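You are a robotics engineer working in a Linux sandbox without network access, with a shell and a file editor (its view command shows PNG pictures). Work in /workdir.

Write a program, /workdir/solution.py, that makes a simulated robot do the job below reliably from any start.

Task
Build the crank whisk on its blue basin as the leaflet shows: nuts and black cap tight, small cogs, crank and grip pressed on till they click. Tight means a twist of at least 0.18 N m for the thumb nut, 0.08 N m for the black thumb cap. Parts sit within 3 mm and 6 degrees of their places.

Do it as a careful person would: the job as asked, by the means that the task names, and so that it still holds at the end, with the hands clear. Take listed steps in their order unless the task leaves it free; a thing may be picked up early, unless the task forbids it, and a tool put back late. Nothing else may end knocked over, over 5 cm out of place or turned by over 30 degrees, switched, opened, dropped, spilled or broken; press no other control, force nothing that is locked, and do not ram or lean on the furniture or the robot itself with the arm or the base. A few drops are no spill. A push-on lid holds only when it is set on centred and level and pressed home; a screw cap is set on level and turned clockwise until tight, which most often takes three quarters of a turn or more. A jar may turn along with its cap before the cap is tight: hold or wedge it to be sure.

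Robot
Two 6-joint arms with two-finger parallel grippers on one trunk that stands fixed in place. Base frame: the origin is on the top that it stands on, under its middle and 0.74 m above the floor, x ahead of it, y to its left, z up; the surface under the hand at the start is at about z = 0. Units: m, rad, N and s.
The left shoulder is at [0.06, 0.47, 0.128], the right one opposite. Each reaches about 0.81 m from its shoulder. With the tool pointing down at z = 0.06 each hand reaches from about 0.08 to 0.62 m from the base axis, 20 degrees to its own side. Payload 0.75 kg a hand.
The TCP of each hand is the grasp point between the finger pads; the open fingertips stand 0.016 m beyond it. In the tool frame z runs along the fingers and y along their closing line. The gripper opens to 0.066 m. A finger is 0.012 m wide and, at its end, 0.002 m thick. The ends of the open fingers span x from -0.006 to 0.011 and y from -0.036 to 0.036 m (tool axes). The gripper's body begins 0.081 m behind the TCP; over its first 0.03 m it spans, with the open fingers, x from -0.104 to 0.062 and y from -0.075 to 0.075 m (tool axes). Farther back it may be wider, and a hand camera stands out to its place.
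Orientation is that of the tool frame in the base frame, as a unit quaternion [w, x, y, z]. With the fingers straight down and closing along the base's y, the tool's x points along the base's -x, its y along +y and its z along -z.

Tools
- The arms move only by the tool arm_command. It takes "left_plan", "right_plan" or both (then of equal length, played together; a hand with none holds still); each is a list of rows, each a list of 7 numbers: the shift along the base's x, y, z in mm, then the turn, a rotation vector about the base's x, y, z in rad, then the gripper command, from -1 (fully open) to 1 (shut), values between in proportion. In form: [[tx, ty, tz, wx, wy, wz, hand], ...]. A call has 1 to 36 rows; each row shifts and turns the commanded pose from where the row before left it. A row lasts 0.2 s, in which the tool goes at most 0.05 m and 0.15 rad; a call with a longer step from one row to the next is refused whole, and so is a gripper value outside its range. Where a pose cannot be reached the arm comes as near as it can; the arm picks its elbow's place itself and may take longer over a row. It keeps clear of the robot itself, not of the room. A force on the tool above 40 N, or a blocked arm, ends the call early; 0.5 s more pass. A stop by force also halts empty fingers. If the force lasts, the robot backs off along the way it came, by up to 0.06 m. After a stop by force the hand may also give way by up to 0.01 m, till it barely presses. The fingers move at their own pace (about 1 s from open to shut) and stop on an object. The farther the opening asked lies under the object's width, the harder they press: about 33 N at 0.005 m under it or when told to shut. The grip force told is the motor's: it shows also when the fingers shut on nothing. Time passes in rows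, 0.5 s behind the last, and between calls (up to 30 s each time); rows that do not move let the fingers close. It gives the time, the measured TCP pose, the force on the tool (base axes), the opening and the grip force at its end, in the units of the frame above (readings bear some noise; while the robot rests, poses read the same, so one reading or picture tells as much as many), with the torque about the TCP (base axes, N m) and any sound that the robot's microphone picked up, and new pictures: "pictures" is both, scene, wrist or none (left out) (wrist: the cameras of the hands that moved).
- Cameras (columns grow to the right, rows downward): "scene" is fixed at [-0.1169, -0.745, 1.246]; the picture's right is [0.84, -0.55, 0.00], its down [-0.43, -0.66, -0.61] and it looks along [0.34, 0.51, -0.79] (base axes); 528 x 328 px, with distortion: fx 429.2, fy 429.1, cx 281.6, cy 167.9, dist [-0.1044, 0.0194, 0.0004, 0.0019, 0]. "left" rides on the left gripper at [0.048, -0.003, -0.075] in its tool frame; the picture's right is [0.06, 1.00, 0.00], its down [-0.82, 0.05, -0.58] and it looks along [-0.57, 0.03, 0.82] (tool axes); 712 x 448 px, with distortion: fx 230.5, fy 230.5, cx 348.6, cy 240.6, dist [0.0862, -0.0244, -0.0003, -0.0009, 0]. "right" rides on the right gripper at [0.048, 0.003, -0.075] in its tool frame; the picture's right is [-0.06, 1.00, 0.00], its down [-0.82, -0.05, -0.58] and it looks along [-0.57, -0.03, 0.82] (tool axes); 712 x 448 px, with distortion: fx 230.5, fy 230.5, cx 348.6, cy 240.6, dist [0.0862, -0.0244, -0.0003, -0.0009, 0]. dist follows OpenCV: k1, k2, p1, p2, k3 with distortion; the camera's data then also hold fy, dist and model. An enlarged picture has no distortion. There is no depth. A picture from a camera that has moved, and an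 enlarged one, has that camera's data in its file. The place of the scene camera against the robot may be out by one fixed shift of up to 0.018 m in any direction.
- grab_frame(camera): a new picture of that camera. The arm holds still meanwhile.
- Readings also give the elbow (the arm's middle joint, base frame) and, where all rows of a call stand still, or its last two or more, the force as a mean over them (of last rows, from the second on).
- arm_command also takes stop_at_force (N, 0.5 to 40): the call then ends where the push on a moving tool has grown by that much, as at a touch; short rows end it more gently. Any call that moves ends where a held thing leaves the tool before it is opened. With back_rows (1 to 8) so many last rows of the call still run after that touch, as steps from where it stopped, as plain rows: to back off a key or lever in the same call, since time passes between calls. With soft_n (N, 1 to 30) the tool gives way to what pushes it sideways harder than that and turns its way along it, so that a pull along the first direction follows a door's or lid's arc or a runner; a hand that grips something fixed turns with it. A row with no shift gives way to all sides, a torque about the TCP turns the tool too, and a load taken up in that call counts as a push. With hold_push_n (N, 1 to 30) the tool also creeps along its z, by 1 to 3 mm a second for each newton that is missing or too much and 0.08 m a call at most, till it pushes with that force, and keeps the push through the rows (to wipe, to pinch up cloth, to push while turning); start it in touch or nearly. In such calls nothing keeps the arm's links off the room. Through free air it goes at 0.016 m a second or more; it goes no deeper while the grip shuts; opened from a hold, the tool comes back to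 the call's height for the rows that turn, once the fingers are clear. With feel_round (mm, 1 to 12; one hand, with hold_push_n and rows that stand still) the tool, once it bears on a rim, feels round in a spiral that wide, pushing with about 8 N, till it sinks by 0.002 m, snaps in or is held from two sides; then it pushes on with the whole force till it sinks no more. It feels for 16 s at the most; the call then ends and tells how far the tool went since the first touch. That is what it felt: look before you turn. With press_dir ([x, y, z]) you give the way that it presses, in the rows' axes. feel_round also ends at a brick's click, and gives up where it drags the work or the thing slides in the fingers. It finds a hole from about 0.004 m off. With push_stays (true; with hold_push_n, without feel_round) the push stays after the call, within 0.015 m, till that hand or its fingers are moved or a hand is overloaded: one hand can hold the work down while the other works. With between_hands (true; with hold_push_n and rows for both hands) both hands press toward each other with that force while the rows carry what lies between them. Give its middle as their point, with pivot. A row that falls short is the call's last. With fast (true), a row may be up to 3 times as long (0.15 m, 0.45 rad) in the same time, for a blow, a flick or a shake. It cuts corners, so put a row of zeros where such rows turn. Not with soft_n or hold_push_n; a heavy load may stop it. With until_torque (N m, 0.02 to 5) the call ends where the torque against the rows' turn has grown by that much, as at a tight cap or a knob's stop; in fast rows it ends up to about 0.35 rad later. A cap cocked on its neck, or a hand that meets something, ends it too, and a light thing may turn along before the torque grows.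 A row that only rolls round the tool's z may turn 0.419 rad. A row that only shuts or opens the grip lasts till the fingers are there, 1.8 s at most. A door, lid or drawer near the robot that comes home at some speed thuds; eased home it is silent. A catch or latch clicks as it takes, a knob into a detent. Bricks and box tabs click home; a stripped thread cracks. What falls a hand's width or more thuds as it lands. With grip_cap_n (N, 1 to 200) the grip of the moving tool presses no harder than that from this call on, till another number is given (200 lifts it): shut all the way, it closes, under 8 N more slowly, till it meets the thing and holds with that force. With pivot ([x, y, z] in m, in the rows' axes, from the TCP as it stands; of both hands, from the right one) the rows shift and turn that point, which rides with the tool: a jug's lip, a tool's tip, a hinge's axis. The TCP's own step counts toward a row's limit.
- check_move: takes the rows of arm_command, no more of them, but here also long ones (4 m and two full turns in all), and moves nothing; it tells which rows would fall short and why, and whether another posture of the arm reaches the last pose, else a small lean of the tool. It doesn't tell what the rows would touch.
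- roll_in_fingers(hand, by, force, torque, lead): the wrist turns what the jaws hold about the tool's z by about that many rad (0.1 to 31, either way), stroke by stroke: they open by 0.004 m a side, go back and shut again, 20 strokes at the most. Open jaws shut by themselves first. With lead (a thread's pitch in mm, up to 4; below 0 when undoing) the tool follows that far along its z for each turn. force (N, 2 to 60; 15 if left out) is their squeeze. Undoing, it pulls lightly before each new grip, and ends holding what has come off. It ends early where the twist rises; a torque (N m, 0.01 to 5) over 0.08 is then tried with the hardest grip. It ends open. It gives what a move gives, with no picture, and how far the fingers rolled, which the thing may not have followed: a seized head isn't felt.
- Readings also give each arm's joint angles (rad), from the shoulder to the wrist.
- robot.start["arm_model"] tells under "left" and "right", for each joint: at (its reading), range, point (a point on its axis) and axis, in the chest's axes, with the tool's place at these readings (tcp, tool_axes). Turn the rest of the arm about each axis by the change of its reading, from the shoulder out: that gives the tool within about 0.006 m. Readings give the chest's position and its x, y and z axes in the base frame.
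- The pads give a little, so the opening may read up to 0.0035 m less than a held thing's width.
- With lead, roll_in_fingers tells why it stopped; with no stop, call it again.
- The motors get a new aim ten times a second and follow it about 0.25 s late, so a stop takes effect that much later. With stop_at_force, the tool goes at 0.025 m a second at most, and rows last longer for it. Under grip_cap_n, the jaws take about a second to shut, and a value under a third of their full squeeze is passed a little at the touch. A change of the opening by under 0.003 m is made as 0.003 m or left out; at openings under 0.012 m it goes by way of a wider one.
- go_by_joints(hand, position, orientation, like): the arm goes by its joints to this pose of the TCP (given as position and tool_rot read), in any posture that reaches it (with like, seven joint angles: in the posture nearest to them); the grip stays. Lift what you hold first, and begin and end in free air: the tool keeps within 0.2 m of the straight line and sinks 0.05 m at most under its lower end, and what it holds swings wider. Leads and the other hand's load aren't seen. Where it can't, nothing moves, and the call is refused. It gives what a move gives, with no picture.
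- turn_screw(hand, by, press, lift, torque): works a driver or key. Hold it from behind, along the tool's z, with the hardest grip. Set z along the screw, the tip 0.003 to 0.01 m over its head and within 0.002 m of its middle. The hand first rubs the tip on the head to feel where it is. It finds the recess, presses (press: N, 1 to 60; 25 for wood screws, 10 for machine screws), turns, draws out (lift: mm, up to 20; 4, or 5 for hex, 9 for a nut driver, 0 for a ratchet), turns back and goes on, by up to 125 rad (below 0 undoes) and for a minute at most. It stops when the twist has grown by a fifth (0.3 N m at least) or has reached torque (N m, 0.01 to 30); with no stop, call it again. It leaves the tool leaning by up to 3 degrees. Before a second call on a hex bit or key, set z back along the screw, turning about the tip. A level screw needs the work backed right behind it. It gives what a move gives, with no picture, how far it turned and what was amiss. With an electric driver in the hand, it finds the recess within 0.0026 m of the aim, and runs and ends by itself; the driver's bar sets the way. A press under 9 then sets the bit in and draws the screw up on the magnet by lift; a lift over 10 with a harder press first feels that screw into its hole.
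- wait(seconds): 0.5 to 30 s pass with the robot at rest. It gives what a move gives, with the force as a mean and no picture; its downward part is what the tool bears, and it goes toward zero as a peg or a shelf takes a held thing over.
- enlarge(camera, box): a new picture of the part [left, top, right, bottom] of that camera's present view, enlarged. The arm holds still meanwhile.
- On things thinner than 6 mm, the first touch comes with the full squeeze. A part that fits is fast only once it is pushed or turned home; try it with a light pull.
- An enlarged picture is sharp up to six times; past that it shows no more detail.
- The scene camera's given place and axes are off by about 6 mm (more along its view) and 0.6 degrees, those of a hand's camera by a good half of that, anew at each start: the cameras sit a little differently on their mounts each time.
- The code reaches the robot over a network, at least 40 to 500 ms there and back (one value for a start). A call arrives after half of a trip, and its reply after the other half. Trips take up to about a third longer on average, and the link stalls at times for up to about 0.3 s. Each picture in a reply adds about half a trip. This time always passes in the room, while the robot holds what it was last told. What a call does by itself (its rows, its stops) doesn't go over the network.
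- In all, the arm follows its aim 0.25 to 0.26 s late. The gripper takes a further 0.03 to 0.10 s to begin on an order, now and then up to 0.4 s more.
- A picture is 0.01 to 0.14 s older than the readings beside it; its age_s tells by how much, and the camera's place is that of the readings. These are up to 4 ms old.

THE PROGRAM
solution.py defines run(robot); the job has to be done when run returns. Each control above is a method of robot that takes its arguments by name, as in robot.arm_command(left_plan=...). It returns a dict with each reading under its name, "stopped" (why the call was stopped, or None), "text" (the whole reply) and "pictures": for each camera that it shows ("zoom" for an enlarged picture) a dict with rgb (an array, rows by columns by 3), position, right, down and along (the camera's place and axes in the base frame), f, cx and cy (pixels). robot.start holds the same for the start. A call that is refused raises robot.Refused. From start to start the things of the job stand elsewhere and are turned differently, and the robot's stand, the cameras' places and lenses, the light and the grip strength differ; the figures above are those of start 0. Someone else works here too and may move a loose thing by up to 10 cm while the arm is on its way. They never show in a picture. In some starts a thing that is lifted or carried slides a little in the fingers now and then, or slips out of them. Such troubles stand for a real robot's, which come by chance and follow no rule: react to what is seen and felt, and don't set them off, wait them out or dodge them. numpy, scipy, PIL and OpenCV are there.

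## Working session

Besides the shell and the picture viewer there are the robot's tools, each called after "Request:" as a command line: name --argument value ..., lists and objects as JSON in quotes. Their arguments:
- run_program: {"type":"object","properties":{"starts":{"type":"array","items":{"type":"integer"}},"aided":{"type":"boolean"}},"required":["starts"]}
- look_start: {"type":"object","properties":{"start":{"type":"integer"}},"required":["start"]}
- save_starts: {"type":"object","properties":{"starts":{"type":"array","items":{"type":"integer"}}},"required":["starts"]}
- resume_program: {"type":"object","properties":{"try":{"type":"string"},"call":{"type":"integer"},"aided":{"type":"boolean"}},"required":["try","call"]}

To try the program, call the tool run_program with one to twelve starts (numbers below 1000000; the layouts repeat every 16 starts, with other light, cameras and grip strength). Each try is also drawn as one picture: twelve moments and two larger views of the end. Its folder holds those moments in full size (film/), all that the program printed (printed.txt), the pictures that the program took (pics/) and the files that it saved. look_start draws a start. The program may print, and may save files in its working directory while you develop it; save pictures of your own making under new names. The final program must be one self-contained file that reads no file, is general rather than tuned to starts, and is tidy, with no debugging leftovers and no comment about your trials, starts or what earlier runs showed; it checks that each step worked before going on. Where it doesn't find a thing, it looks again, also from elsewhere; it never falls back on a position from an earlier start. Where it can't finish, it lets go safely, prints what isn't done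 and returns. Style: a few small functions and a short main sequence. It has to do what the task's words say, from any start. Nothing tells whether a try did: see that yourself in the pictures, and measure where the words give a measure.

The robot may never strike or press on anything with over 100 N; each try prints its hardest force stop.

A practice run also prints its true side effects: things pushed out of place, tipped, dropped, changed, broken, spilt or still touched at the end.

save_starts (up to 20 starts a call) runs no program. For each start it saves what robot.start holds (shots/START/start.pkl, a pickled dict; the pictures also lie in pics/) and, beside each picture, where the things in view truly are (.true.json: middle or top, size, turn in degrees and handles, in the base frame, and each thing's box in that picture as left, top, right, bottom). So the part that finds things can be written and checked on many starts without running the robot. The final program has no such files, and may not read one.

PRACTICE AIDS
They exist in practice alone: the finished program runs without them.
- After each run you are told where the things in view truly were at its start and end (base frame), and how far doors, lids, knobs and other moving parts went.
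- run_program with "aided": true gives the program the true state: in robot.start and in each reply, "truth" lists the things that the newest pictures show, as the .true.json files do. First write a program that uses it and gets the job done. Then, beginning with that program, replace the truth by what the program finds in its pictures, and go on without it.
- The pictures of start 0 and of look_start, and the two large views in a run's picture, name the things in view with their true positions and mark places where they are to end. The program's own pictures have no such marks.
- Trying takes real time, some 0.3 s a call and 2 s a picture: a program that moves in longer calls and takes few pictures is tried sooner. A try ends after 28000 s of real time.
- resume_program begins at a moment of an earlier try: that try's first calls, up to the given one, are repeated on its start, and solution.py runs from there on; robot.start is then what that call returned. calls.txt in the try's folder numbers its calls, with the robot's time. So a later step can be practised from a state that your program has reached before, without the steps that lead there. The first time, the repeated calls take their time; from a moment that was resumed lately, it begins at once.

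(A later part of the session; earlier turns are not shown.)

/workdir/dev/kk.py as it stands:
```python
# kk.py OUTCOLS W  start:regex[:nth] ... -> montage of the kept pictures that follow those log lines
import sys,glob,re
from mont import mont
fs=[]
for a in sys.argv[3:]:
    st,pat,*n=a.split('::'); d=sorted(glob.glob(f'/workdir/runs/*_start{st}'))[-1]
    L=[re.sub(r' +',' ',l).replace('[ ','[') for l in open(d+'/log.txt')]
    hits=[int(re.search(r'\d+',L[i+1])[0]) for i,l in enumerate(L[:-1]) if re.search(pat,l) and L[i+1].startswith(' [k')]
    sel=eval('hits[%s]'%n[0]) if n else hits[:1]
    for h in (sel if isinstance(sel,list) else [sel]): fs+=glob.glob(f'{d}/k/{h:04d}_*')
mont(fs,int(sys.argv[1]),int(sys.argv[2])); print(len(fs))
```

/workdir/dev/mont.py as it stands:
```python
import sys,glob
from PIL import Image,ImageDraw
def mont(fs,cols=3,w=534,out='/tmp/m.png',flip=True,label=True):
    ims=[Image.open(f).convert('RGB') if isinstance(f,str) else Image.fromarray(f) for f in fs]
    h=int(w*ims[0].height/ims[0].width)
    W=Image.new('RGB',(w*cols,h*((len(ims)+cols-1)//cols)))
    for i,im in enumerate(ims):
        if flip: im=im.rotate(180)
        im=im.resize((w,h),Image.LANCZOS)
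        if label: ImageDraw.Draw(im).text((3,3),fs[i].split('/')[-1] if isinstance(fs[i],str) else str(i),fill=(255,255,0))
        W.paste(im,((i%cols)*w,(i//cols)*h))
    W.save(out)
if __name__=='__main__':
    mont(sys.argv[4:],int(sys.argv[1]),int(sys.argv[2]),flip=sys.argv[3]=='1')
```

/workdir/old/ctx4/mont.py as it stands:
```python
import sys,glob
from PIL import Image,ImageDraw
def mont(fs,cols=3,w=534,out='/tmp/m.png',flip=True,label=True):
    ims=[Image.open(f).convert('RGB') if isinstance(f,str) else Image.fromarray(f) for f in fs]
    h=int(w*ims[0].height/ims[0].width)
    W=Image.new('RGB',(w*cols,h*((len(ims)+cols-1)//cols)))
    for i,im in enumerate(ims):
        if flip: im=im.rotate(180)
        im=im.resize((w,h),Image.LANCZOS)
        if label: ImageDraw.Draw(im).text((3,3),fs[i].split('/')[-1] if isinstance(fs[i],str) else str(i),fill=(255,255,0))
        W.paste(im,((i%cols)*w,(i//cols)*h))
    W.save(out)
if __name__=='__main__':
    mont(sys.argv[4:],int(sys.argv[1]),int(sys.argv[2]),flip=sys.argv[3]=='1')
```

View /tmp/m.png

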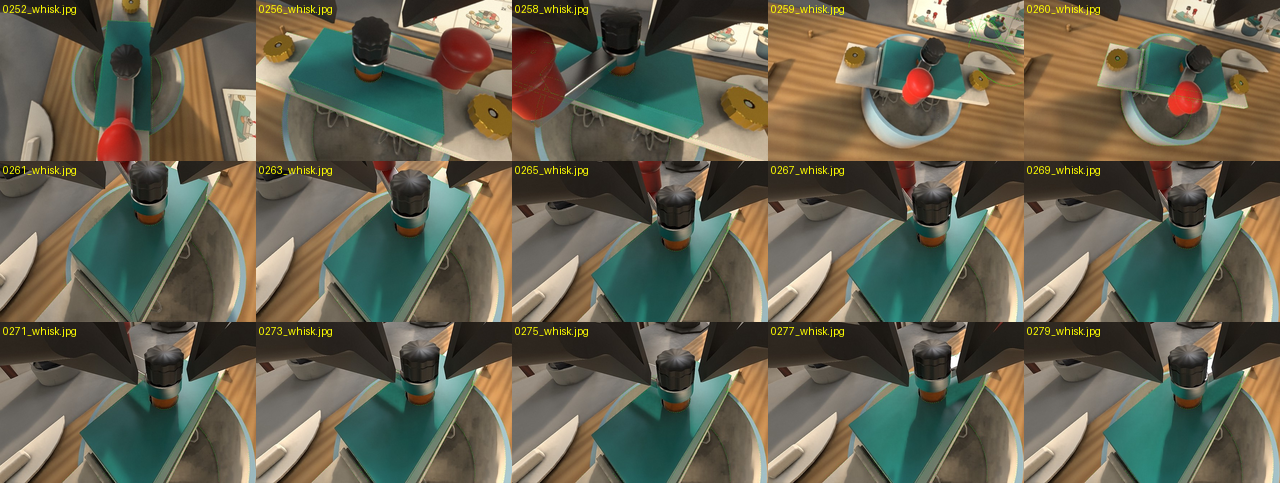

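```bash
cd /workdir; cat dev/move.py dev/plan.py
```

```text
from parts import *  # DEV

# ---------------------------------------------------------------- the work place

class Shop:
    """The arms, and all that they know of the room."""
    def __init__(self, robot):
        self.arms = [Arm(robot, side) for side in ('left', 'right')]
        self.basin = Part(BASIN, pose(Z * BOARD_TOP), pose())
        self.leaflet = Part(LEAFLET, pose([283, -270, 0]))
        self.parts = [self.basin, self.leaflet, Part(STANDS, pose(Z * BOARD_TOP))]
        self.lead = self.parts[-1].middle       # where a search begins
        self.chance = 0                         # how much the choices vary, so that a mishap is not repeated

    def things(self):
        """The parts, and the arms' pedestals with the mast between them."""
        feet = [(arm.base[:3, 3] + arm.errors[:3]) * [1, 1, 0] for arm in self.arms]
        return [*self.parts, *(Part(PEDESTAL, pose(foot)) for foot in feet), Part(MAST, pose(np.mean(feet, 0)))]

    def cloud(self, but=None):
        return np.float32(np.concatenate([p.dots for p in self.things() if p is not but]))

    def screens(self, part, *more):
        """What may hide some of the part."""
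        return [(p.kind.shape, p.T) for p in self.parts
                if p not in (part, *more) and norm(p.middle - part.middle) < p.kind.radius + part.kind.radius + 40]

    def fitted(self, kind=None):
        return [p for p in self.parts if p.seat is not None and kind in (None, p.kind)]

    def loose(self, kind):
        return [p for p in self.parts if p.seat is None and p.kind is kind]

    def lacks(self, *kinds):
        return any(len(self.fitted(kind) + self.loose(kind)) < len(kind.seats) for kind in kinds)

    def place(self, kind, seat):
        return self.fitted(kind.on)[0].T @ seat

    def note(self, part):
        """Note a part that was found, in place of the nearest of its kind if they have to be the same."""
        twin = min(self.loose(part.kind), key=lambda p: norm(p.middle - part.middle), default=None)
        if twin and (norm(twin.middle - part.middle) < 12 or not self.lacks(part.kind)):
            self.parts.remove(twin)
        if self.lacks(part.kind):
            self.parts.append(part)

    def lose(self, part):
        self.parts.remove(part)
        self.lead = part.middle * [1, 1, 0]

    def vary(self, cost):
        return cost + self.chance * np.random.exponential(1, np.shape(cost))

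# ---------------------------------------------------------------- keeping clear

HAND_BODY = [box(-36, 36, -80, 80, -120, -76), box(30, 68, -20, 20, -110, -67),
             box(-114, -25, -38, 38, -168, -98), box(-38, 38, -38, 38, -240, -115)]
FINGER = [(-81, -29, 29, 6, 28), (-55, -29, 29, 6, 28), (-26, -17, 21, 3.5, 21), (16.3, -1.4, 9, -.2, 2), (16.3, 3, 4, .5, 1)]

def floor(P):
    return BOARD_TOP * (off_board(P) < 2)

class Hull:
    """Convex bodies that ride with the tool."""
    def __init__(self, *bodies):
        self.corners = np.concatenate([b.reshape(-1, 3) for b in bodies])
        self.planes = [np.float32(np.unique(ConvexHull(b.reshape(-1, 3)).equations.round(3), axis=0)) for b in bodies]

    def clearance(self, T, cloud):
        """Distance from the table and from the points of the cloud, at each of the tool poses T."""
        corners = apply(T, self.corners)
        free = (corners[..., 2] - floor(corners)).min(-1)
        tree = np.ascontiguousarray(cloud[((cloud > corners.min((0, 1)) - 25) & (cloud < corners.max((0, 1)) + 25)).all(1)].T)
        for k, back in enumerate(np.float32(inv(T))):
            P = tree[:, ((tree > corners[k].min(0)[:, None] - 25) & (tree < corners[k].max(0)[:, None] + 25)).all(0)]
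            P = back[:3, :3] @ P + back[:3, 3:]
            free[k] = min(free[k], *((planes[:, :3] @ P + planes[:, 3:]).max(0).min(initial=25) for planes in self.planes))
        return free

@lru_cache
def hand(width):
    return Hull(*HAND_BODY, *jaws(min(width, OPEN), FINGER))

def laden(arm):
    """The hand as it is, with what it carries."""
    load = [apply(arm.held, arm.part.kind.dots)] if arm.part else []
    return Hull(*HAND_BODY, *jaws(max(arm.width, arm.opening), FINGER), *load)

def strain(arm, T):
    """How awkward these tool poses are for the arm."""
    q = arm.joints(T)
    slack = np.minimum(q - LIMITS[0], LIMITS[1] - q)
    lean = np.arccos(np.clip(-T[..., 2, 2], -1, 1))
    return ((np.maximum(2.5 - slack / [.1, .1, .22, .1, .15, .1], 0) ** 2).sum(-1)
            + .08 * q[..., 5] ** 2 + 2 * lean ** 2 + 1e3 * (slack.min(-1) < .02))

def hoist(arm, T, height):
    """Joint angles from T straight up to that height; where the arm is too short for it, the shoulder tilts it up."""
    wanted = raised(T, np.linspace(0, max(0, height - T[2, 3]), 6))
    q = np.clip(arm.joints(wanted), *LIMITS)
    return q - np.outer((wanted - arm.tool(q))[:, 2, 3] / arm.lever(T), SHOULDER)

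def carry(arm, T, cloud):
    """Go to T by the lowest way that keeps clear: up, across and down."""
    hull = laden(arm)
    for extra_height in (0, 50, 100):
        ways = []
        for height in np.linspace(min(T[2, 3], arm.tool()[2, 3]) + extra_height, 400, 14):
            up, down = hoist(arm, arm.tool(), height), hoist(arm, T, height)
            path = np.r_[up[1:-1], np.linspace(up[-1], down[-1], 20), down[-2::-1]]
            poses = arm.tool(path)
            away = np.minimum(*(norm(gap(poses, A) * [1, 1, .3, 150, 150, 150], axis=1) for A in (arm.tool(), poses[-1])))
            ways.append(((hull.clearance(poses, cloud) - np.minimum(away / 2, 20)).min(), path))
            if ways[-1][0] > 0:
                break
        spare, path = max(ways, key=lambda way: round(way[0]))
        log('  travel', arm.side, T[:3, 3], 'spare', spare, 'top', arm.tool(path)[:, 2, 3].max())  # DEV
        if spare < -14:
            raise Failed('no way is clear')
        if arm.follow(path[:-5]) and arm.follow(path[-5:], .7) and norm(gap(arm.tool(), arm.tool(path[-1]))[:3]) < 20:
            return
    raise Failed('the arm was held up on its way')

def park(shop, arm):
    if norm(arm.q - PARKED) > .2:
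        carry(arm, arm.tool(PARKED), shop.cloud(arm.part))

def travel(shop, arm, T):
    """Go to T, with the other arm out of the way."""
    park(shop, shop.arms[arm is shop.arms[0]])
    carry(arm, T, shop.cloud(arm.part))
from find import *  # DEV

# ---------------------------------------------------------------- choosing a grasp

PAD = np.array([2.5, 0, 11])        # the point of the jaws that holds a part
ROOM = 7                            # kept free at either side of it while they come
RELAY = 18                          # the cost of laying a part down and taking it anew
LEANS = np.arange(-180, 180, 7.5)

def tool_at(point, ways, leans):
    """Tool poses with the pads at that point, for each direction of the jaws and each lean (degrees)."""
    R = about(Z, np.radians(ways))[:, None] @ about(Y, np.radians(leans)) @ DOWN
    return pose(point, R.reshape(-1, 3, 3)) @ pose(-PAD)

@lru_cache
def grasps(kind):
    """Tool poses in the part's frame at which only the pads touch it; its width there, and the cost."""
    found, aloft = [], pose(Z * 1000)
    for point, width, ways, cost in kind.holds:
        G = tool_at(point, ways, LEANS)
        found += [(g, width, cost) for g in G[hand(width + 6).clearance(aloft @ G, apply(aloft, kind.dots)) > 0]]
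    return [np.array(column) for column in zip(*found)]

def effort(arm, T, widths, cloud, lift, margin=25):
    """How awkward and tight the tool poses T[grasp, way] are. Only each grasp's ways within a margin of its best count."""
    cost = np.maximum(strain(arm, T), strain(arm, raised(T, lift))) + 15 * T[..., 2, 1] ** 2
    wanted, free = cost <= np.minimum(cost.min(1, keepdims=True) + margin, 45), np.full(cost.shape, -9.)
    for width in np.unique(widths[wanted.any(1)]):
        chosen = wanted & (widths == width)[:, None]
        free[chosen] = hand(width).clearance(T[chosen], cloud)
    return cost + np.maximum(3 - free / 2, 0) ** 2 + 1e3 * (free < -2.5)

def laybys(shop, part):
    """Poses in which the part can lie in free places, and the cost of leaving it so."""
    kind, P = part.kind, grid(440, 20)
    room = cKDTree(shop.cloud(part)[:, :2]).query(P[:, :2])[0] - kind.radius
    reach = np.array([norm((P - arm.base[:3, 3])[:, :2], axis=1) for arm in shop.arms])
    merits = np.minimum(room, 90) - abs(reach.min(0) - 380) / 4 + 30 * (reach.max(0) < 500)
    merits[(room < 15) | (abs(off_board(P)) < kind.radius) | (abs(P[:, 0] + 50) > 210)] = -np.inf
    options = []
    for spot in P[best_few(P, shop.vary(merits / 5), 5, 150)]:
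        for R in kind.postures:
            lying = about(Z, np.radians(ANY_WAY[::24 if kind.round and abs(R[2, 2]) > .99 else 2])) @ R
            foot = floor(spot) - (kind.dots - kind.middle) @ R[2]
            options += [(pose(spot + Z * foot.max() - A @ kind.middle, A), 6 * (R[2, 2] < .99)) for A in lying]
    if not options:
        raise Failed('no place is free')
    return [np.array(column) for column in zip(*options)]

def route(shop, part, goal):
    """The first leg of the easiest way to bring the part to the goal, if need be by way of the table.

    Gives the cost, the arm, the grasp, its width, the pose to bring the part to, and whether that is the goal."""
    kind = part.kind
    G, widths, own = grasps(kind)
    alike, cloud = kind.ways @ G[:, None], shop.cloud(part)

    def costs(place, room, cloud, lift, margin):
        return shop.vary(np.array([effort(arm, place @ alike, widths + room, cloud, lift, margin) for arm in shop.arms]))

    take = costs(part.T, 2 * ROOM, shop.cloud(), 30, 25) + own[:, None]
    places, left = [goal], np.zeros(1)
    put = np.array([costs(goal, 8, cloud, kind.clear, 25) + 2 * np.arccos(np.clip(-G[:, 2, 2:3], -1, 1)) ** 2])
    if (take.min(-1) + put[0].min(-1)).min() > RELAY + 8:
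        lying, penalty = laybys(shop, part)
        places += list(lying)
        put = np.r_[put, [costs(place, 2 * ROOM, cloud, 30, 0) for place in lying]]
        left, least = np.r_[0, np.full(len(lying), np.inf)], put.min(-1)
        for _ in range(4):
            onward = (least + left[:, None, None]).min(0)
            left[1:] = (least[1:] + own + onward).min((1, 2)) + RELAY + penalty
    total = take.min(-1) + put.min(-1) + left[:, None, None]
    k, a, g = np.unravel_index(total.argmin(), total.shape)
    first, second = kind.ways[take[a, g].argmin()], kind.ways[put[k, a, g].argmin()]
    log('  route', kind.name, total.min(), 'direct', total[0].min(), shop.arms[a].side, 'take', take[a, g].min(), 'put', put[k, a, g].min(), 'left', left[k], 'G', G[g][:3, 2], widths[g], 'to', places[k][:3, 3], places[k][:3, 2])  # DEV
    return total.min(), shop.arms[a], first @ G[g], widths[g], places[k] @ second @ inv(first), k == 0

def nearest_layby(shop, arm):
    """Where the part can best be left as it lies in the hand."""
    lying, penalty = laybys(shop, arm.part)
    places = lying[:, None] @ arm.part.kind.ways
    cost = effort(arm, places @ inv(arm.held), np.full(len(lying), round(arm.width) + 10), shop.cloud(arm.part), 30, 3) + penalty[:, None]
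    return places[np.unravel_index(cost.argmin(), cost.shape)]
```

```bash
cd /workdir; cat dev/find.py dev/see.py
```

```text
from work import *  # DEV

# ---------------------------------------------------------------- searching the table

PATCHES = [np.array([x, y, 15]) for x, y in (
    (0, 150), (170, 200), (0, 430), (-200, 150), (0, -150), (50, -430), (-200, -150), (-130, -450),
    (-130, 450), (200, 450), (280, 120), (220, -500), (-340, 190), (-340, -190))]
PATCH = grid(1, 1) * [125, 190, 0]
KNOWN = 1.22    # how well a part has to explain a spot
COMPASS = ring(1, 0, n=12)[:, :2].T

def overlook(shop, arm, P, distance):
    """Go to where the camera looks down on P, with the long side of its picture along the board."""
    lean, swing = (g.ravel() for g in np.meshgrid(np.linspace(0, 1.1, 12), np.linspace(-3, 3, 25)))
    T = np.concatenate([arm.facing(P, distance, lean, swing, arm.heading(P) + half) for half in (0, np.pi)])
    cost = shop.vary(strain(arm, T)) + np.maximum(200 - T[:, 2, 3], 0) / 5
    best = np.argsort(cost)[:60]
    travel(shop, arm, T[best[np.argmin(cost[best] + 25 - laden(arm).clearance(T[best], shop.cloud(arm.part)))]])
    arm.settle()

def spot_leaflet(view, guess):
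    """The fit of the leaflet where its lower part, shifted along the board, is brightest."""
    T = pose(np.outer(np.arange(-120, 120), Y)) @ guess
    paper = between(pose([-94, 0, 5]), pose([-64, 0, 60]), 8)[:, None, :3, 3] + np.outer(np.arange(-210, 210, 2), Y)
    light = cv2.remap(view.levels[0], np.float32(view.pixels(apply(T, paper.reshape(-1, 3)))), None, cv2.INTER_LINEAR)
    T = T[np.maximum(light[..., 0], np.percentile(light[..., 0], 5)).mean(1).argmax()]
    return fit(LEAFLET.shape, T, [view], 5, lambda A: gap(A, T) / [3, 3, 1, .005, .005, .02])

def find_leaflet(shop):
    """It stands behind the board."""
    arm, guess = shop.arms[1], shop.leaflet.T
    for y in (0, 120, -120):
        P = apply(guess, [-110, y, 15])
        overlook(shop, arm, P, 420)
        view = arm.look(P + 1.6 * PATCH)
        shop.leaflet.T, score, _ = spot_leaflet(view, guess)
        log('leaflet', score, shop.leaflet.T[:3, 3]); keep(view, [(LEAFLET.shape, shop.leaflet.T)], 'leaflet')  # DEV
        if score > SEEN:
            return

def find_whisk(shop, arm):
    overlook(shop, arm, shop.basin.middle, 330)
    if not observe_whisk(shop, arm, 100):
        raise Failed('the whisk is not to be seen')

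def detail(view, P):
    """Where the picture is sharp, leaving out the board's edges. P: the point of the table in each pixel."""
    fine, coarse = (cv2.GaussianBlur(view.levels[0], None, s) for s in (1, 2.2))
    beyond = off_board(P)
    (down, right), (dv, du) = np.gradient(fine, axis=(0, 1)), unit(np.dstack(np.gradient(beyond))).transpose(2, 0, 1)[..., None]
    return np.where(abs(beyond) < 14, norm(right * dv - down * du, axis=2) > .035, norm(fine - coarse, axis=2) > .05)

def spots(shop, view):
    """Detail that nothing known explains, the largest first: each spot's outline, and whether all of it is in sight."""
    P = view.ground(np.dstack(np.indices(view.rgb.shape[:2])[::-1]) * 1., 6)
    mm = view.f / apply(inv(view.T), P[len(P) // 2].mean(0))[2]
    unseen = view.covered(view.screens[:1], 8) | np.pad(np.zeros(np.subtract(P.shape[:2], 6), bool), 3, constant_values=True)
    known = view.covered([(p.kind.shape, p.T) for p in shop.things() if p.kind is not STANDS or not shop.lacks(BRIDGE)], 3 * mm + 3)
    known |= view.covered([(LEAFLET.shape, shop.leaflet.T)], 10 * mm)
    table = (abs(P[..., :2] + [30, 0]) < [400, 590]).all(-1)
    sharp = cv2.morphologyEx(np.uint8(detail(view, P) & table & ~unseen & ~known), cv2.MORPH_OPEN, np.ones((2, 2)))
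    labels = cv2.connectedComponents(cv2.dilate(sharp, disc(5 * mm)))[1]
    sizes, taken, found = np.bincount(labels[sharp > 0]), np.zeros_like(sharp), []
    for label in np.argsort(-sizes)[:(sizes > 40 * mm).sum()]:
        uv = cv2.convexHull(np.int32(np.argwhere((labels == label) & (sharp > 0))[:, ::-1]))[:, 0]
        outline = view.ground(uv * 1., 20)
        if np.ptp(outline[:, :2] @ COMPASS, axis=0).min() > 17 and not taken[uv[:, 1], uv[:, 0]].all():
            found.append((outline, not unseen[labels == label].any()))
        cv2.fillConvexPoly(taken, uv, 1)
    return found

def tint(kind, colours):
    """How much these colours are that of the kind."""
    return np.exp(-.5 * (((colours - kind.colour) / [.55, .14, .26]) ** 2).sum(-1))

def merit(view, part, mask):
    """How much of the edges in the mask the part explains, and how right its colour is."""
    strength = (np.array(np.gradient(view.levels[0], axis=(0, 1))) ** 2).sum((0, 3))
    weight, own = mask * strength ** 2 / (strength ** 2 + .05 ** 4), np.zeros_like(mask)
    own[tuple(np.int32(view.pixels(view.edges(part.kind.shape, part.T, 2000)[0])).T[::-1])] = 1
    faces = np.float32(view.pixels(apply(part.T, part.kind.shape.faces.mean(1))))
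    colours = cv2.remap(view.levels[0], faces[None], None, cv2.INTER_NEAREST)
    return (weight * cv2.dilate(own, disc(3))).sum() / (weight.sum() + 1e-6) + tint(part.kind, colours).mean() / 3

def supports(outline):
    """The levels and slopes on which a part with this outline may lie."""
    beyond = off_board(outline)
    if beyond.min() > 8 or beyond.max() < -8:
        return [(BOARD_TOP * (beyond.max() < 0), 0 * X)]
    middle = outline.mean(0)
    outward = np.sign(middle) * np.eye(3)[(abs(middle) - BOARD.max((0, 1)))[:2].argmax()]
    return [(BOARD_TOP, 0 * X), *((0, slope * np.cross(Z, outward)) for slope in (0, .2, .4, .6, .8))]

def guesses(view, kind, uv, posture, level, slope):
    """The poses, turned about the upright, that fill the outline uv best, and by how much (mm) the best one misses it."""
    R = turn(slope) @ about(Z, np.radians(np.arange(0, 360, 8))) @ posture
    dots = (kind.dots - kind.middle) @ np.swapaxes(R, 1, 2)
    centre, height = (uv.min(0) + uv.max(0)) / 2, level - dots[..., 2].min(1)
    seen = view.pixels(view.ground(centre, height)[:, None] + dots)
    shift = centre - (seen.min(1) + seen.max(1)) / 2
    middles = view.ground(centre + shift, height)
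    misfit = abs(((seen + shift[:, None]) @ COMPASS).max(1) - (uv @ COMPASS).max(0)).mean(1)
    best = np.argsort(misfit)[:3 if kind.round and abs(posture[2, 2]) > .99 and kind.radius < 40 else 12]
    return misfit.min() * norm(middles[0] - view.T[:3, 3]) / view.f, pose(middles - R @ kind.middle, R)[best]

def resting(kind, guess, play):
    """The prior of a part that lies on the ground, tilted like the guess."""
    def prior(T):
        up, was = ([norm(A[2, :2]), A[2, 2]] if kind.round else A[2, :3] for A in (T, guess))
        return np.r_[over_ground(apply(T, kind.dots)).min() / 3, np.subtract(up, was) / play]
    return prior

def identify(view, outline):
    """The part that best explains a spot, and how well it does."""
    mask = cv2.fillConvexPoly(np.zeros(view.rgb.shape[:2], np.uint8), np.int32(view.pixels(outline)), 1)
    ways, found, grounds = [], [(0, None)], supports(outline)
    for kind in STEPS:
        own = cv2.morphologyEx(mask * (tint(kind, view.levels[0]) > .2), cv2.MORPH_OPEN, disc(1))
        if own.sum() > .1 * mask.sum():
            uv = cv2.convexHull(cv2.findNonZero(own if kind.vivid else mask))[:, 0] * 1.
            ways += [(*guesses(view, kind, uv, posture, *ground), kind) for posture in kind.postures for ground in grounds]
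    for kind in {way[2] for way in ways}:
        least = min(way[0] for way in ways if way[2] is kind or not (way[2].vivid or kind.vivid))
        best = [(shifted(view, kind, poses, 4 + 1.5 * least)[:2], poses[0]) for misfit, poses, k in ways
                if k is kind and misfit < 1.5 * least + 3]
        for starts, guess in sorted(best, key=lambda way: -way[0][0][0] - (way[1][2, 2] > .99))[:6]:
            prior = resting(kind, guess, .02 if guess[2, 2] > .99 else .1)
            T, score = refine(view, kind, [T for _, T in starts], 4 + 1.5 * least, prior)
            found.append(((score + merit(view, Part(kind, T), mask) + T[2, 2] / 12 + .25 * kind.vivid) * (score > SEEN), Part(kind, T)))
            found[-1][1].info = (round(score, 2), round(float(found[-1][0]), 2), round(least, 1), round(np.degrees(np.arccos(np.clip(T[2, 2], -1, 1)))))  # DEV
    identify.all = found  # DEV
    return max(found, key=lambda option: option[0])

def scan(shop, P):
    """Look down on the patch round P and note the parts on it. Gives the places of what is only partly in sight."""
    arm, tried = shop.arms[int(P[1] < 0)], []
    arm.opening = OPEN
    overlook(shop, arm, P, 400)
    view = arm.look(P + PATCH)
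    log('SCAN', P, arm.side, arm.reply['t']); keep(view, [(p.kind.shape, p.T) for p in shop.things()], 'patch')  # DEV
    while True:
        fresh = [spot for spot in spots(shop, view) if all(norm(spot[0].mean(0) - middle) > 12 for middle in tried)]
        outline = next((outline for outline, whole in fresh if whole), None)
        if outline is None or len(tried) == 12:
            return [outline.mean(0) for outline, _ in fresh]
        tried.append(outline.mean(0))
        zoom = arm.look(np.concatenate([outline + shift for shift in cube(0, 20)]))
        score, part = identify(zoom, outline)
        log('  spot', tried[-1].round(), np.ptp(outline[:, :2], axis=0).round(), part and (part.kind.name, *map(float, part.info), part.middle.round(), truth_of(arm, part.kind, part.T))); keep(zoom, [(part.kind.shape, part.T)] if part else [], 'spot')  # DEV
        if score > KNOWN - .03 * shop.chance:
            shop.note(part)

def search(shop, *kinds):
    """Look over the table, the likeliest places first, till no part of these kinds is lacking."""
    glimpses = []
    for P in [shop.lead, *sorted(PATCHES, key=lambda P: norm(P - shop.lead) + 1e3 * (P[1] * shop.lead[1] < 0))]:
        if shop.lacks(*kinds):
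            glimpses += scan(shop, P + np.random.uniform(-10, 10, 3) * [1, 1, 0] * shop.chance)
    for P in glimpses[:12]:
        if shop.lacks(*kinds) and norm(shop.cloud()[:, :2] - P[:2], axis=1).min() > 15:
            scan(shop, P)
from move import *  # DEV

# ---------------------------------------------------------------- finding the basin

def grid(reach, step):
    axis = np.arange(-int(reach / step), int(reach / step) + 1) * step
    return np.stack(np.meshgrid(axis, axis, 0), -1).reshape(-1, 3)

def cube(middle, reach):
    return middle + reach * np.r_[np.eye(3), -np.eye(3)]

def near(T0, mm, rad):
    return lambda T: gap(T, T0) / np.repeat([mm, rad], 3)

def best_fit(shape, starts, views, reach, prior=None):
    return max((fit(shape, T, views, reach, prior) for T in starts), key=lambda found: found[1])

def spot_basin(view, shape, middle):
    """The best fit in a view, anywhere round that middle, of a shape that holds the basin at the height of the board."""
    rim, shifts = ring(76, BOARD_TOP + RIM, n=48), middle + grid(250, 5)
    scores = view.match(rim + shifts[:, None], np.cross(Z, rim), 2)
    starts = []
    for k in best_few(shifts, scores, 4, 25):
        turned = pose(shifts[k], about(Z, np.radians(np.arange(-90, 90, 3))))
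        P, D = view.edges(shape, turned[30])
        moves = turned @ inv(turned[30])
        T = raised(turned[view.match(apply(moves, P), D @ np.swapaxes(moves[:, :3, :3], 1, 2), 3).argmax()], BOARD_TOP)
        starts.append(raised(fit(BASIN.shape, T, [view], 12, near(T, 30, .06))[0], -BOARD_TOP))
    return best_fit(shape, starts, [view], 12)

def sight_bench(arm, reach):
    arm.settle()
    view = arm.look(BENCH.points)
    starts = [raised(fit(BASIN.shape, pose(Z * BOARD_TOP), [view], reach, near(pose(Z * BOARD_TOP), reach, .04))[0], -BOARD_TOP), pose()]
    seen, score, H = best_fit(BENCH, starts, [view], reach, near(pose(), reach, reach / 300))
    log('sight', arm.side, round(score, 2), gap(seen, pose()) * [1, 1, 1, 57, 57, 57]); keep(view, [(BENCH, seen)], 'sight')  # DEV
    if score > .5:
        arm.calibrate(view, seen, pose(), H)

def sight_fingers(arm):
    arm.set_jaws(30)
    arm.stay(2)
    fingers, T = Shape(*jaws(arm.width, FINGER_TIP), spacing=.7), arm.tool()
    view = arm.look(apply(T, fingers.points))
    view.screens = []
    seen = best_fit(fingers, T @ pose(cube(0, 3)), [view], 5, near(T, 5, .02))[0]
    seen, score, H = fit(fingers, seen, [view], 1, near(T, 5, .02))
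    log('fingers', arm.side, round(score, 2), gap(inv(T) @ seen, pose()) * [1, 1, 1, 57, 57, 57]); keep(view, [(fingers, seen)], 'fingers')  # DEV
    if score > .5:
        arm.calibrate(view, seen, None, H)
    arm.opening = OPEN

def get_bearings(arm):
    """Find the basin, and learn from views of it how the arm's readings are off."""
    for middle in ([320, 0, 0], [320, 200, 0], [320, -200, 0], [200, 0, 0]):
        arm.follow(np.linspace(arm.q, arm.joints(arm.facing(middle + 80 * Z, 330, .55)), 8))
        arm.settle()
        view = arm.look(middle + grid(300, 150))
        seen, score, H = spot_basin(view, BENCH, np.array(middle))
        log('bench', score, seen[:3, 3]); keep(view, [(BENCH, seen)], 'bench')  # DEV
        if score > .55:
            break
    else:
        raise Failed('the basin is not to be seen')
    level = pose(seen[:3, 3] * [1, 1, 0], about(Z, np.arctan2(seen[1, 0], seen[0, 0])))
    arm.base, view.T = inv(level) @ arm.base, inv(level) @ view.T
    arm.calibrate(view, inv(level) @ seen, pose(), np.kron(np.eye(2), level[:3, :3].T) @ H @ np.kron(np.eye(2), level[:3, :3]))
    own = np.sign(arm.base[1, 3])
    for k, (x, y, lean, swing, roll) in enumerate((
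            (0, 0, .5, 0, .9), (0, 0, .75, .4, -.2), (0, 0, .6, -.5, 0), (0, 0, .5, 0, -1.2), (-60, 120, .1, 0, -.4),
            (-60, 120, .5, -.9, .8), (-100, 150, .15, 0, 1.3), (-100, 170, .1, 0, 0), (0, 0, .4, 0, 0))):
        T = arm.facing(np.array([x, y * own, 60]), 290, lean, swing * own, roll * own)
        arm.follow(np.linspace(arm.q, np.clip(arm.joints(T), *LIMITS), 8))
        sight_bench(arm, 20 if len(arm.sightings) < 4 else 8)
        if k in (4, 7):
            sight_fingers(arm)
    log('errors', arm.errors[:3], np.degrees(arm.errors[3:11]), arm.errors[11:14], np.degrees(arm.errors[14:]), arm.last_misfit)  # DEV
```

```bash
cd /workdir; grep -n '>>' runs/032_start58/log.txt | grep -v 'torque grew' | cut -c1-250 | head -20; grep -n 'INSTALL guard' runs/032_start58/log.txt; awk '/INSTALL guard \[-1/{f=1} f' runs/032_start58/log.txt | grep -v '\[k' | cut -c1-190 | head -48
```

```text
651:    >> 992.2 heard: snap
714:    >> 1049.3 heard: snap
962:    >> 1329.6 heard: snap
1036:    >> 1420.3 heard: snap
1264:    >> 1753.4 stopped in row 4 (right hand): the force on the tool passed its limit at 40 N (the readings are from after the stop); the commanded pose is now the measured one
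1204:INSTALL guard [ 1.   0.  88.5]
1246:INSTALL guard [-1.   0.  88.5]
INSTALL guard [-1.   0.  88.5]
  route guard 1.052 direct 1.052 right take 0.446 put 0.606 left 0.0 G [-0.13  0.   -0.99] 30.0 to [  0.86  -2.   101.46] [0. 0. 1.]
  travel right [  28.59 -223.59   82.98] spare -0.827 top 260.22
  see guard 0.7 at [ -31.01 -224.53   12.72] moved [-0.88  0.54  2.55  0.43  0.93  0.2 ] | err [ 0.59  0.71 -0.12] tilt 1.1/0 yaw -90.0
  see guard 0.7 at [ -31.16 -224.43   12.98] moved [-0.15  0.1   0.26  0.17  0.3  -0.03] | err [ 0.52  0.74 -0.14] tilt 0.8/0 yaw -90.0
    aim 1 0.78 above -0.779
  width 31.0 33.1 held0 [51.54  1.32 36.87]
  see guard 0.61 at [ -33.19 -225.5    40.8 ] moved [-0.49 -0.55  0.61  0.27 -0.19  0.01] | err [-0.47  0.86  0.5 ] tilt 0.6/1 yaw -90.0
  held [52.1   0.76 36.34] [ 0.12 -0.02 -0.99] width 31.0
  travel right [-74.5    7.46 245.69] spare 5.0 top 279.192
  see guard 0.59 at [-21.06  -3.41 218.12] moved [ 0.03  0.22  0.11  0.06 -0.05 -0.01] | err [ 0.56 -1.87  0.6 ] tilt 0.2/1 yaw 83.0
  held [52.11  0.53 36.24] [ 0.12 -0.02 -0.99] width 31.0
  see whisk 0.49 at [ 0.83 -2.33 -0.06] moved [-1.02 -0.21 -1.02 -0.04 -0.04  0.16] | err [ 0.79 -1.29 -0.16] tilt 0.1/0 yaw -97.0
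    >> 1753.4 stopped in row 4 (right hand): the force on the tool passed its limit at 40 N (the readings are from after the stop); the commanded pose is now the measured one
    relax [  0.09 -17.66   1.14   0.13  -7.58  -1.72] 
  see guard 0.48 at [ -3.92  -0.88 107.09] moved [-2.68  1.01 -4.34 -0.31  3.67  1.19] | err [-3.36 -1.48 -0.74] tilt 4.0/29 yaw 84.0
  held [48.87 -0.13 40.25] [ 0.18 -0.03 -0.98] width 31.0
  see whisk 0.55 at [ 1.58 -3.82 -0.11] moved [ 0.82 -1.56 -0.06  0.16 -0.   -0.35] | err [ 1.58 -2.99 -0.21] tilt 0.2/0 yaw -97.0
    aim 3 0.673 above 4.441
  lower 0 [-0.34 -0.37 12.44  0.2  -0.59  0.1 ] lead [ -2. -46.  -8.  -9.   8.   1.]
  lower 0 [-0.75 -1.48 12.14 -0.15 -0.56  0.19] lead [-2. -4. -9. -7.  3.  2.]
  lower 0 [-0.46 -1.85  9.55 -0.38 -0.53  0.16] lead [ -2.   0. -11.  -6.   5.   2.]
  lower 0 [-1.03 -2.24  9.04 -0.85 -0.6   0.12] lead [-5.  3. -5. -1. -3. -0.]
  lower 1 [-2.29  0.63  8.01 -0.37 -0.53 -0.07] lead [ -7.  -1.  -2.  -2. -11.  -8.]
  lower 1 [-2.09  0.98  7.62 -0.24 -0.55 -0.18] lead [ -7.   7.  -2.  -3.  -8. -10.]
    relax [ -0.55 -19.61  -0.66  -2.34  -2.69  -2.92] 
    aim 3 0.792 above 2.927
  lower 2 [-0.7   0.48 10.54 -0.06 -0.57  0.42] lead [ -7. -55.  -3.  -5.  -1.  -5.]
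  lower 2 [-0.57  0.39 11.05 -0.08 -0.58  0.65] lead [ -6. -11.  -4.  -5.  -1.  -0.]
  lower 2 [-0.43  0.12  9.45 -0.18 -0.45  0.63] lead [-5. -6. -5. -7. -0.  0.]
  lower 2 [-0.34  0.02  9.25 -0.31 -0.66  0.51] lead [-7.  1. -5. -2. -0. -4.]
  lower 2 [-0.28  0.01  9.25 -0.32 -0.78  0.51] lead [-8.  9. -6.  0.  1. -5.]
  lower 3 [-1.89  0.3   6.09  0.07 -0.34 -0.85] lead [ -8.   4.  -6.  -5.  -1. -20.]
    relax [ -0.23 -16.62  -2.97   1.45  -2.03  -0.86] 
    aim 6 0.256 above 4.342
  lower 4 [ 0.31 -1.08 10.44  0.38 -0.15 -0.12] lead [ -3. -45.  -4.   0.  -6.  -3.]
  lower 4 [-0.04  0.38  9.64  0.82 -0.2   0.02] lead [ -4.  -1. -12.  -2.   6.  -3.]
  lower 4 [-0.14  0.41  9.54  0.7  -0.19  0.13] lead [ -4.   6. -10.  -2.   4.  -1.]
  lower 0 [-1.7   0.45  5.79  0.46  0.08 -0.82] lead [ -7.  -4.  -4.  -4.   0. -17.]
  lower 0 [-1.6   0.45  5.79  0.46  0.08 -0.82] lead [ -6.   3.  -3.  -4.   0. -17.]
  lower 1 [-1.46  0.57  5.9   0.3  -0.14 -0.6 ] lead [ -8.   3.  -4.  -8.   2. -30.]
  lower 1 [-1.46  0.57  5.9   0.3  -0.14 -0.6 ] lead [ -8.  10.  -4.  -8.   2. -30.]
    relax [  0.49 -17.25  -1.64  -0.5   -3.31  -1.8 ] 
    aim 4 0.901 above 4.44
  lower 2 [-1.18  0.85 10.34  0.04 -0.58  0.54] lead [ -3. -51. -12.  -9.   3.   6.]
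  lower 2 [-0.99  0.8  11.24  0.15 -0.82  0.32] lead [ -4.  -8. -14.  -6.   4.   0.]
  lower 2 [-1.01  0.38  8.14 -0.3  -0.77  0.28] lead [ -5.  -7. -13.  -4.   2.  -1.]
  lower 2 [-0.81  0.58  7.94 -0.3  -0.77  0.28] lead [ -4.  -0. -11.  -4.   2.  -1.]
```

```bash
cd /workdir; for s in 58 48 60; do echo == $s; grep -E 'INSTALL|seated|CK done' runs/032_start$s/log.txt | sed -E 's/ +/ /g' | awk '/INSTALL/{printf "\n%s %s:", $2,$3} /seated/{sub(/.*basin /,""); last=$0} /CK/{printf " %s t=%s", last, $NF}'; echo; done
```

```text
== 58

beater [: [-0.47 0.3 0.28] t=285.8
beater [: [ 0.1 0.86 -0.16] t=370.9
bridge [: [ 1.35 -1.6 0.05] t=424.6
thumb nut: [0.34 2.94 2.57] t=674.1
thumb nut: [ 0.6 -2.71 1.21] t=933.4
small cog: [-0.73 -1.2 0.8 ] t=996.9
small cog: [-0.37 -1.2 1.78] t=1054.0
drive cog: [-0.06 -0.98 1.49] t=1130.2
housing [: [ 1.21 -1.4 -6.92] t=1276.1
crank [: [ 0.14 -0.6 -6.74] t=1334.4
grip [54.7: [-1.19 -0.85 -6.38] t=1426.3
thumb cap: [ 1.63 -1.36 -7.05] t=1665.6
guard [: [ 1.85 -2.13 -7.16] t=1727.9
guard [-1.: [ 3.92 -3.02 -7.78] t=1870.0
== 48

beater [: [-0.57 -0.61 -0.22] t=269.4
beater [: [-0.6 -0.3 0.2] t=318.4
bridge [: [ 0.64 0.26 -0.03] t=416.8
thumb nut: [-0.41 3.03 1.71] t=652.2
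thumb nut: [ 0.7 -1.66 0.15] t=908.0
small cog: [-0.14 -1.66 0.37] t=973.8
small cog: [-0.22 -0.85 0.47] t=1031.7
drive cog: [-0.22 -1.32 0.11] t=1102.2
housing [: [-1.1 -0.46 -1.51] t=1220.9
crank [: [-0.95 -1.18 -1.23] t=1286.9
grip [54.7: [ 0.23 -1.06 -0.6 ] t=1363.8
thumb cap: [-0.27 -1.5 -0.79] t=1651.7
guard [: [-0.94 -0.91 -0.37] t=1701.3
guard [-1.: [ 1.15 -2.25 -0.17] t=1746.1
== 60

beater [: [-0.59 0.07 -0.09] t=241.7
beater [: [-0.15 0.44 0.25] t=290.1
bridge [: [ 2. -1.7 -0.66] t=485.3
thumb nut: [ 2.08 -5.5 -0.9 ] t=748.6
thumb nut: [ 1.57 -3.09 0. ] t=997.6
small cog: [ 0.37 -2.66 0.82] t=1059.7
small cog: [ 0.62 -2.43 0.54] t=1110.0
drive cog: [ 0.76 -2.36 0.67] t=1179.3
housing [: [ 1.15 -2.31 0.49] t=1228.0
crank [: [ 0.61 -2.46 0.55] t=1286.2
grip [54.7: [ 1.2 -2.42 0.2 ] t=1466.2
thumb cap: [ 3.29 -2.98 1.55] t=1654.1
guard [: [ 2.12 -1.93 1.12] t=1707.6
guard [-1.: [ 2.88 -2.86 1.43] t=1745.2
```

```bash
cd /workdir; awk '/INSTALL housing/{f=1} /INSTALL crank/{f=0} f' runs/032_start58/log.txt | grep -v '\[k' | sed -E 's/ +/ /g' | cut -c1-150 | grep -v 'relax\|aim' | awk 'NR<22 || /see|on \[|seated/ || NR%3==0' | head -70;  awk '/INSTALL housing/{f=1} /INSTALL crank/{f=0} f' runs/032_start48/log.txt | grep -c lower
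```

```text
INSTALL housing [ 0. 0. 10.]
 route housing 1.48 direct 1.48 right take 0.359 put 1.121 left 0.0 G [-0. -0.38 -0.92] 56 to [ -0.06 -0.98 117.77] [0. 0. 1.]
 travel right [ -69.5 -238.06 76.71] spare 5.0 top 201.053
 see housing 0.93 at [ -91.63 -241.23 12.26] moved [-0.65 -0.44 -0.23 -0.99 -0.13 0.19] | err [0.3 0.06 0.15] tilt 1.2/0 yaw -173.0
 see housing 0.92 at [ -91.58 -241.35 12.45] moved [ 0.05 -0.12 0.19 -0.07 0.05 -0.09] | err [ 0.36 -0.04 0.34] tilt 1.3/0 yaw -173.0
 width 55.0 33.2 held0 [-5.2 -1.24 27.17]
 see housing 0.85 at [ -92.72 -242.57 41.42] moved [-0.12 0.85 0.68 0.71 -0.14 0.17] | err [0.19 0.58 0.32] tilt 0.7/0 yaw -173.0
 held [-4.92 -0.39 26.54] [ 0.39 0. -0.92] width 55.0
 travel right [ 0.38 -6.93 222.1 ] spare 5.0 top 246.665
 see housing 0.86 at [ 1.03 1.79 195.03] moved [ 0.31 0.12 0.06 0.18 -0.88 -0.03] | err [ 0.79 -0.26 -0.07] tilt 1.0/1 yaw 91.0
 held [-4.79 -0.07 26.53] [ 0.39 -0.01 -0.92] width 55.0
 see whisk 0.88 at [ 0.49 -1.34 -0.12] moved [ 0.55 -0.36 -0.39 0. 0. -6.72] | err [ 0.5 -0.34 -0.22] tilt 0.0/0 yaw -89.0
 see housing 0.9 at [ 0.85 -0.43 141.36] moved [ 0.38 -0.02 0.22 0.08 -1.18 -0.05] | err [ 0.53 -0.53 0.26] tilt 1.4/0 yaw 85.0
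 held [-4.69 0.3 26.34] [ 0.39 -0.03 -0.92] width 55.0
 see whisk 0.81 at [ 0.26 -0.66 -0.14] moved [-0.23 0.68 -0.02 0.08 0.01 -0.6 ] | err [ 0.27 0.26 -0.24] tilt 0.1/0 yaw -89.0
 lower 0 [ 0.32 0.39 22.47 0.26 -0.81 -0.18] lead [-0. -5. 0. 3. 4. 3.]
 lower 0 [-0.04 -0.21 17.27 -0.36 -0.43 -0.19] lead [-1. -7. 1. 5. -0. 1.]
 lower 0 [-0.45 -0.72 15.44 -0.59 -0.19 -0.06] lead [-0. -3. 1. 3. -3. 4.]
 lower 0 [-0.45 -0.62 15.44 -0.59 -0.19 -0.06] lead [-0. 5. 1. 3. -4. 4.]
 lower 0 [-0.08 -0.96 7.15 -1.22 0.22 -0.23] lead [-0. -8. -3. 5. -6. -6.]
 lower 0 [ 0.57 -0.14 6.06 -1.14 0.13 -0.25] lead [-0. -4. -2. 5. -2. -5.]
 lower 0 [-0.48 0.56 2.75 0.19 -0.58 -0.21] lead [-1. 2. -2. -0. 5. -3.]
 lower 2 [-0.65 0.06 4.45 0.12 -0.53 -0.03] lead [ 2. -45. -12. 6. 5. -2.]
 lower 2 [-0.7 1.05 2.84 0.13 -0.38 -0. ] lead [ 2. 6. -10. 4. 5. -1.]
 lower 4 [-0.46 -0.75 4.95 0.08 -0.24 -0.22] lead [ -6. -10. -3. -4. 9. 7.]
 lower 4 [-0.53 -0.73 2.82 -0.08 -0.09 -0.1 ] lead [-6. 8. -2. -5. 8. 10.]
 lower 6 [ 2.06 1.14 7.56 0.7 -0.55 0.21] lead [ 1. -4. -12. 8. -4. -3.]
 lower 6 [ 2.49 0.95 3.21 0.34 -0.1 0.13] lead [ 3. 9. -8. 5. -7. -3.]
 see housing 0.87 at [ -1.06 -0.02 135.51] moved [-0.14 0.6 0.12 2.13 0.43 -0.17] | err [1.11 0.33 0.39] tilt 2.8/3 yaw 84.0
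 see housing 0.89 at [ -0.61 -1.39 141.35] moved [ 0.13 -0.1 0. -0.11 -0.44 0.01] | err [ 1.36 -0.36 0.25] tilt 0.2/1 yaw 84.0
 held [-4.19 0.23 26.43] [ 0.36 -0.03 -0.93] width 55.0
 see whisk 0.82 at [ 0.81 -1.84 -0.31] moved [ 0.53 -1.03 -0.16 0.06 -0.01 -0.57] | err [ 0.8 -0.91 -0.41] tilt 0.1/0 yaw -90.0
 lower 0 [-0.7 -0.93 15.96 -0.09 -0.83 0.11] lead [ 0. -4. -9. -1. 1. 2.]
 lower 0 [-0.27 -0.98 5.83 -0.96 -0.34 0.04] lead [ -0. 0. -10. 2. 2. 1.]
 lower 0 [ 0.67 0. 5.34 0.89 0.16 -0.09] lead [-0. 9. -3. 2. 1. -1.]
 lower 2 [-0.92 2.6 7.16 0.6 -0.33 0.5 ] lead [ 3. -7. -5. 6. -2. -0.]
 lower 3 [-1.06 2.08 3.45 -0.04 -0.15 -0.13] lead [-0. 1. -4. 4. 0. -4.]
 lower 4 [ 2.97 -5.26 6.85 -0.37 -1.21 -0.07] lead [-7. -4. -5. -5. 10. 0.]
 lower 5 [ 3.75 -6.01 2.76 -0.46 -0.41 0.07] lead [-0. 2. -3. -1. 1. 8.]
 lower 6 [ 1.19 1.5 5.09 0.69 -0.09 -0.37] lead [ 10. -9. -13. 10. -10. 6.]
 lower 0 [ 1.48 2.13 2.07 0.62 0.02 -0.52] lead [ 10. 8. -14. 9. -5. 4.]
 see housing 0.9 at [ 1.92 -0.36 119.54] moved [-0.41 -0.81 0.49 -1.91 1.26 0.15] | err [ 1.26 -0.03 0.43] tilt 1.9/2 yaw 83.0
 on [ 1.13 1.6 2.35 -1.37 1.36 -0.36]
 see whisk 0.66 at [-0.98 -1.3 -0.52] moved [-1.78 0.67 -0.21 0.05 1.16 -0.52] | err [ 1.24 -0.35 -0.63] tilt 1.2/0 yaw -97.0
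 see housing 0.9 at [ 2.03 -1.58 117.41] moved [ 0.82 -0.18 0.45 0.26 0.34 0.07] | err [ 1.11 -0.64 0.31] tilt 0.4/0 yaw 83.0
 seated [ 0.82 -0.18 0.45 -0.54 0.41 -179. ] basin [ 1.21 -1.4 -6.92]
40
```

```bash
cd /workdir; dev/py dev/kk.py 3 420 '58::see whisk 0.88 at \[0.49::0' '58::see whisk 0.81 at \[0.26::0' '58::see housing 0.9 at \[0.85::0'; sed -n '/^def fit/,$p' dev/core.py; awk '/INSTALL housing/{f=1} /INSTALL crank/{f=0} f' runs/032_start48/log.txt | grep -v '\[k' | sed -E 's/ +/ /g' | cut -c1-150 | grep  'see whisk\|lower\|seated' | awk 'NR<14 || /see|on \[|seated/ || NR%4==0' | head -40
```

```text
3
def fit(shape, T, views, reach, prior=None, rounds=2):
    """Pose of the shape near T whose edges lie on those in the views.

    reach: how far off (mm) the edges may be at first. prior(T): residuals that the pose has to keep small.
    Gives the pose, the share of the edges found, and the information matrix of the pose."""
    scale = [v.f / norm(T[:3, 3] - v.T[:3, 3]) for v in views]
    top = max(0, min(4, int(np.ceil(np.log2(reach * max(scale) / 7)))))
    score, H = 0, np.zeros((6, 6))
    for level in [*range(top, 0, -1), *[0] * rounds]:
        rows = []
        for v, s in zip(views, scale):
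            P, D = v.edges(shape, T)
            if len(P):
                offsets, strength, shift = v.profile(P, D, max(0, level - int(np.log2(max(scale) / s))), 7)
                rows.append((offsets, strength, np.c_[shift, np.cross(P - T[:3, 3], shift)]))
        if not rows:
            return T, 0, H
        offsets, strength, J = map(np.concatenate, zip(*rows))
        r0, Jp = np.zeros(0), np.zeros((0, 6))
        if prior:
            r0 = prior(T)
            Jp = np.stack([(prior(nudge(T, e * 1e-4)) - r0) * 1e4 for e in np.eye(6)], 1)
        step = np.zeros(6)
        for width in (4, 3, 2.2, 1.6, 1.2, 1) if level == top else (2.5, 1.8, 1.3, 1, 1):
            for _ in range(2):
                w = strength * np.exp(-.5 * ((offsets - (J @ step)[:, None]) / width) ** 2)
                total = w.sum(1)
                target, trust = (w * offsets).sum(1) / (total + 1e-9), total / (total + .25) / 12
                H = J.T @ (J * trust[:, None])
                damp = np.diag([1e-3] * 3 + [3] * 3)
                step = np.linalg.solve(H + Jp.T @ Jp + damp, J.T @ (trust * target) - Jp.T @ r0)
        T, score = nudge(T, step), w.max(1).mean()
    return T, score, H
 see whisk 0.89 at [-0.22 -2.09 -0.05] moved [ 0.01 -0.77 0.08 0. -0. 0.48] | err [-0.22 -0.09 -0.15] tilt 0.0/0 yaw -90.0
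 see whisk 0.78 at [-0.18 -2.14 0.17] moved [ 0.04 -0.04 0.22 0.05 -0.08 -1.47] | err [-0.27 -0.19 0.07] tilt 0.1/0 yaw -90.0
 lower 0 [ 0.32 0.35 22.51 1.06 -0.02 -0.2 ] lead [ 0. -9. -11. 8. -4. -5.]
 lower 0 [-0.02 1.34 19.9 1.06 0.09 0.06] lead [ -0. -7. -11. 5. -1. 0.]
 lower 0 [ 0.1 2.44 18. 1.07 0.27 0.01] lead [-0. -5. -8. 3. 0. -0.]
 lower 0 [-0. 2.44 18. 1.07 0.27 0.01] lead [-1. 3. -9. 3. 1. -1.]
 lower 1 [ 0.34 1.42 17.66 0.58 0.32 -0.2 ] lead [-1. -1. -2. 3. -1. -5.]
 lower 1 [ 0.31 1.46 17.67 0.66 0.4 -0.2 ] lead [-0. 7. -3. 1. -1. -4.]
 lower 2 [-0.39 0.3 16.52 0.08 -0.32 -0.21] lead [ 3. -39. -10. 2. 6. 1.]
 lower 0 [-2.17 -0.61 10.43 -0.81 0.4 -0.06] lead [ 1. -9. -7. 2. -5. -1.]
 lower 0 [-1.98 -0.66 7.7 -1.12 0.41 -0.05] lead [ 0. -7. -6. 5. -5. -2.]
 lower 0 [-1.77 0.04 6.3 -1.13 0.41 -0.05] lead [-0. -3. -6. 5. -3. -2.]
 lower 0 [-0.02 -0.67 4.09 -0.01 -0.07 -0.36] lead [ 5. 2. -4. 10. -2. 3.]
 lower 1 [ 0.86 0.3 3.3 0.17 -0.19 0.26] lead [ 6. 5. 0. 12. -4. 14.]
 lower 2 [-1.37 0.43 3.39 -0. -0.39 0.48] lead [ 3. 4. -6. 1. 2. 4.]
 lower 4 [-0.16 -0.81 3.1 0.15 -0.34 0.15] lead [-4. -6. -5. -7. 5. 10.]
 lower 5 [ 1.64 0.36 3.01 0.32 -0.32 0.07] lead [-2. 11. 5. -3. -2. 7.]
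 lower 6 [ 2.03 1.62 3.17 0.01 -0.14 0.85] lead [ 0. 8. -4. 1. -9. 9.]
 see whisk 0.77 at [-0.22 -1.19 -0.16] moved [ 0.11 1.04 -0.33 0.02 -0.12 -0.07] | err [-0.35 -0.22 -0.26] tilt 0.1/0 yaw -91.0
 lower 0 [-0.35 -0.03 22.39 0.78 0.16 0.01] lead [ 2. -42. -11. -5. 11. 0.]
 lower 0 [-1.09 -1.62 5.36 -1.27 1.19 0.18] lead [-0. -9. -7. 2. -1. -1.]
 see whisk 0.6 at [ 0.52 -0.49 -0.16] moved [ 0.97 0.74 -0. -0.01 -0.86 -0.57] | err [-0.39 0.52 -0.27] tilt 0.9/0 yaw -91.0
 seated [ -0.81 -0.15 0.53 -0.02 0.28 -178.66] basin [-1.1 -0.46 -1.51]
```

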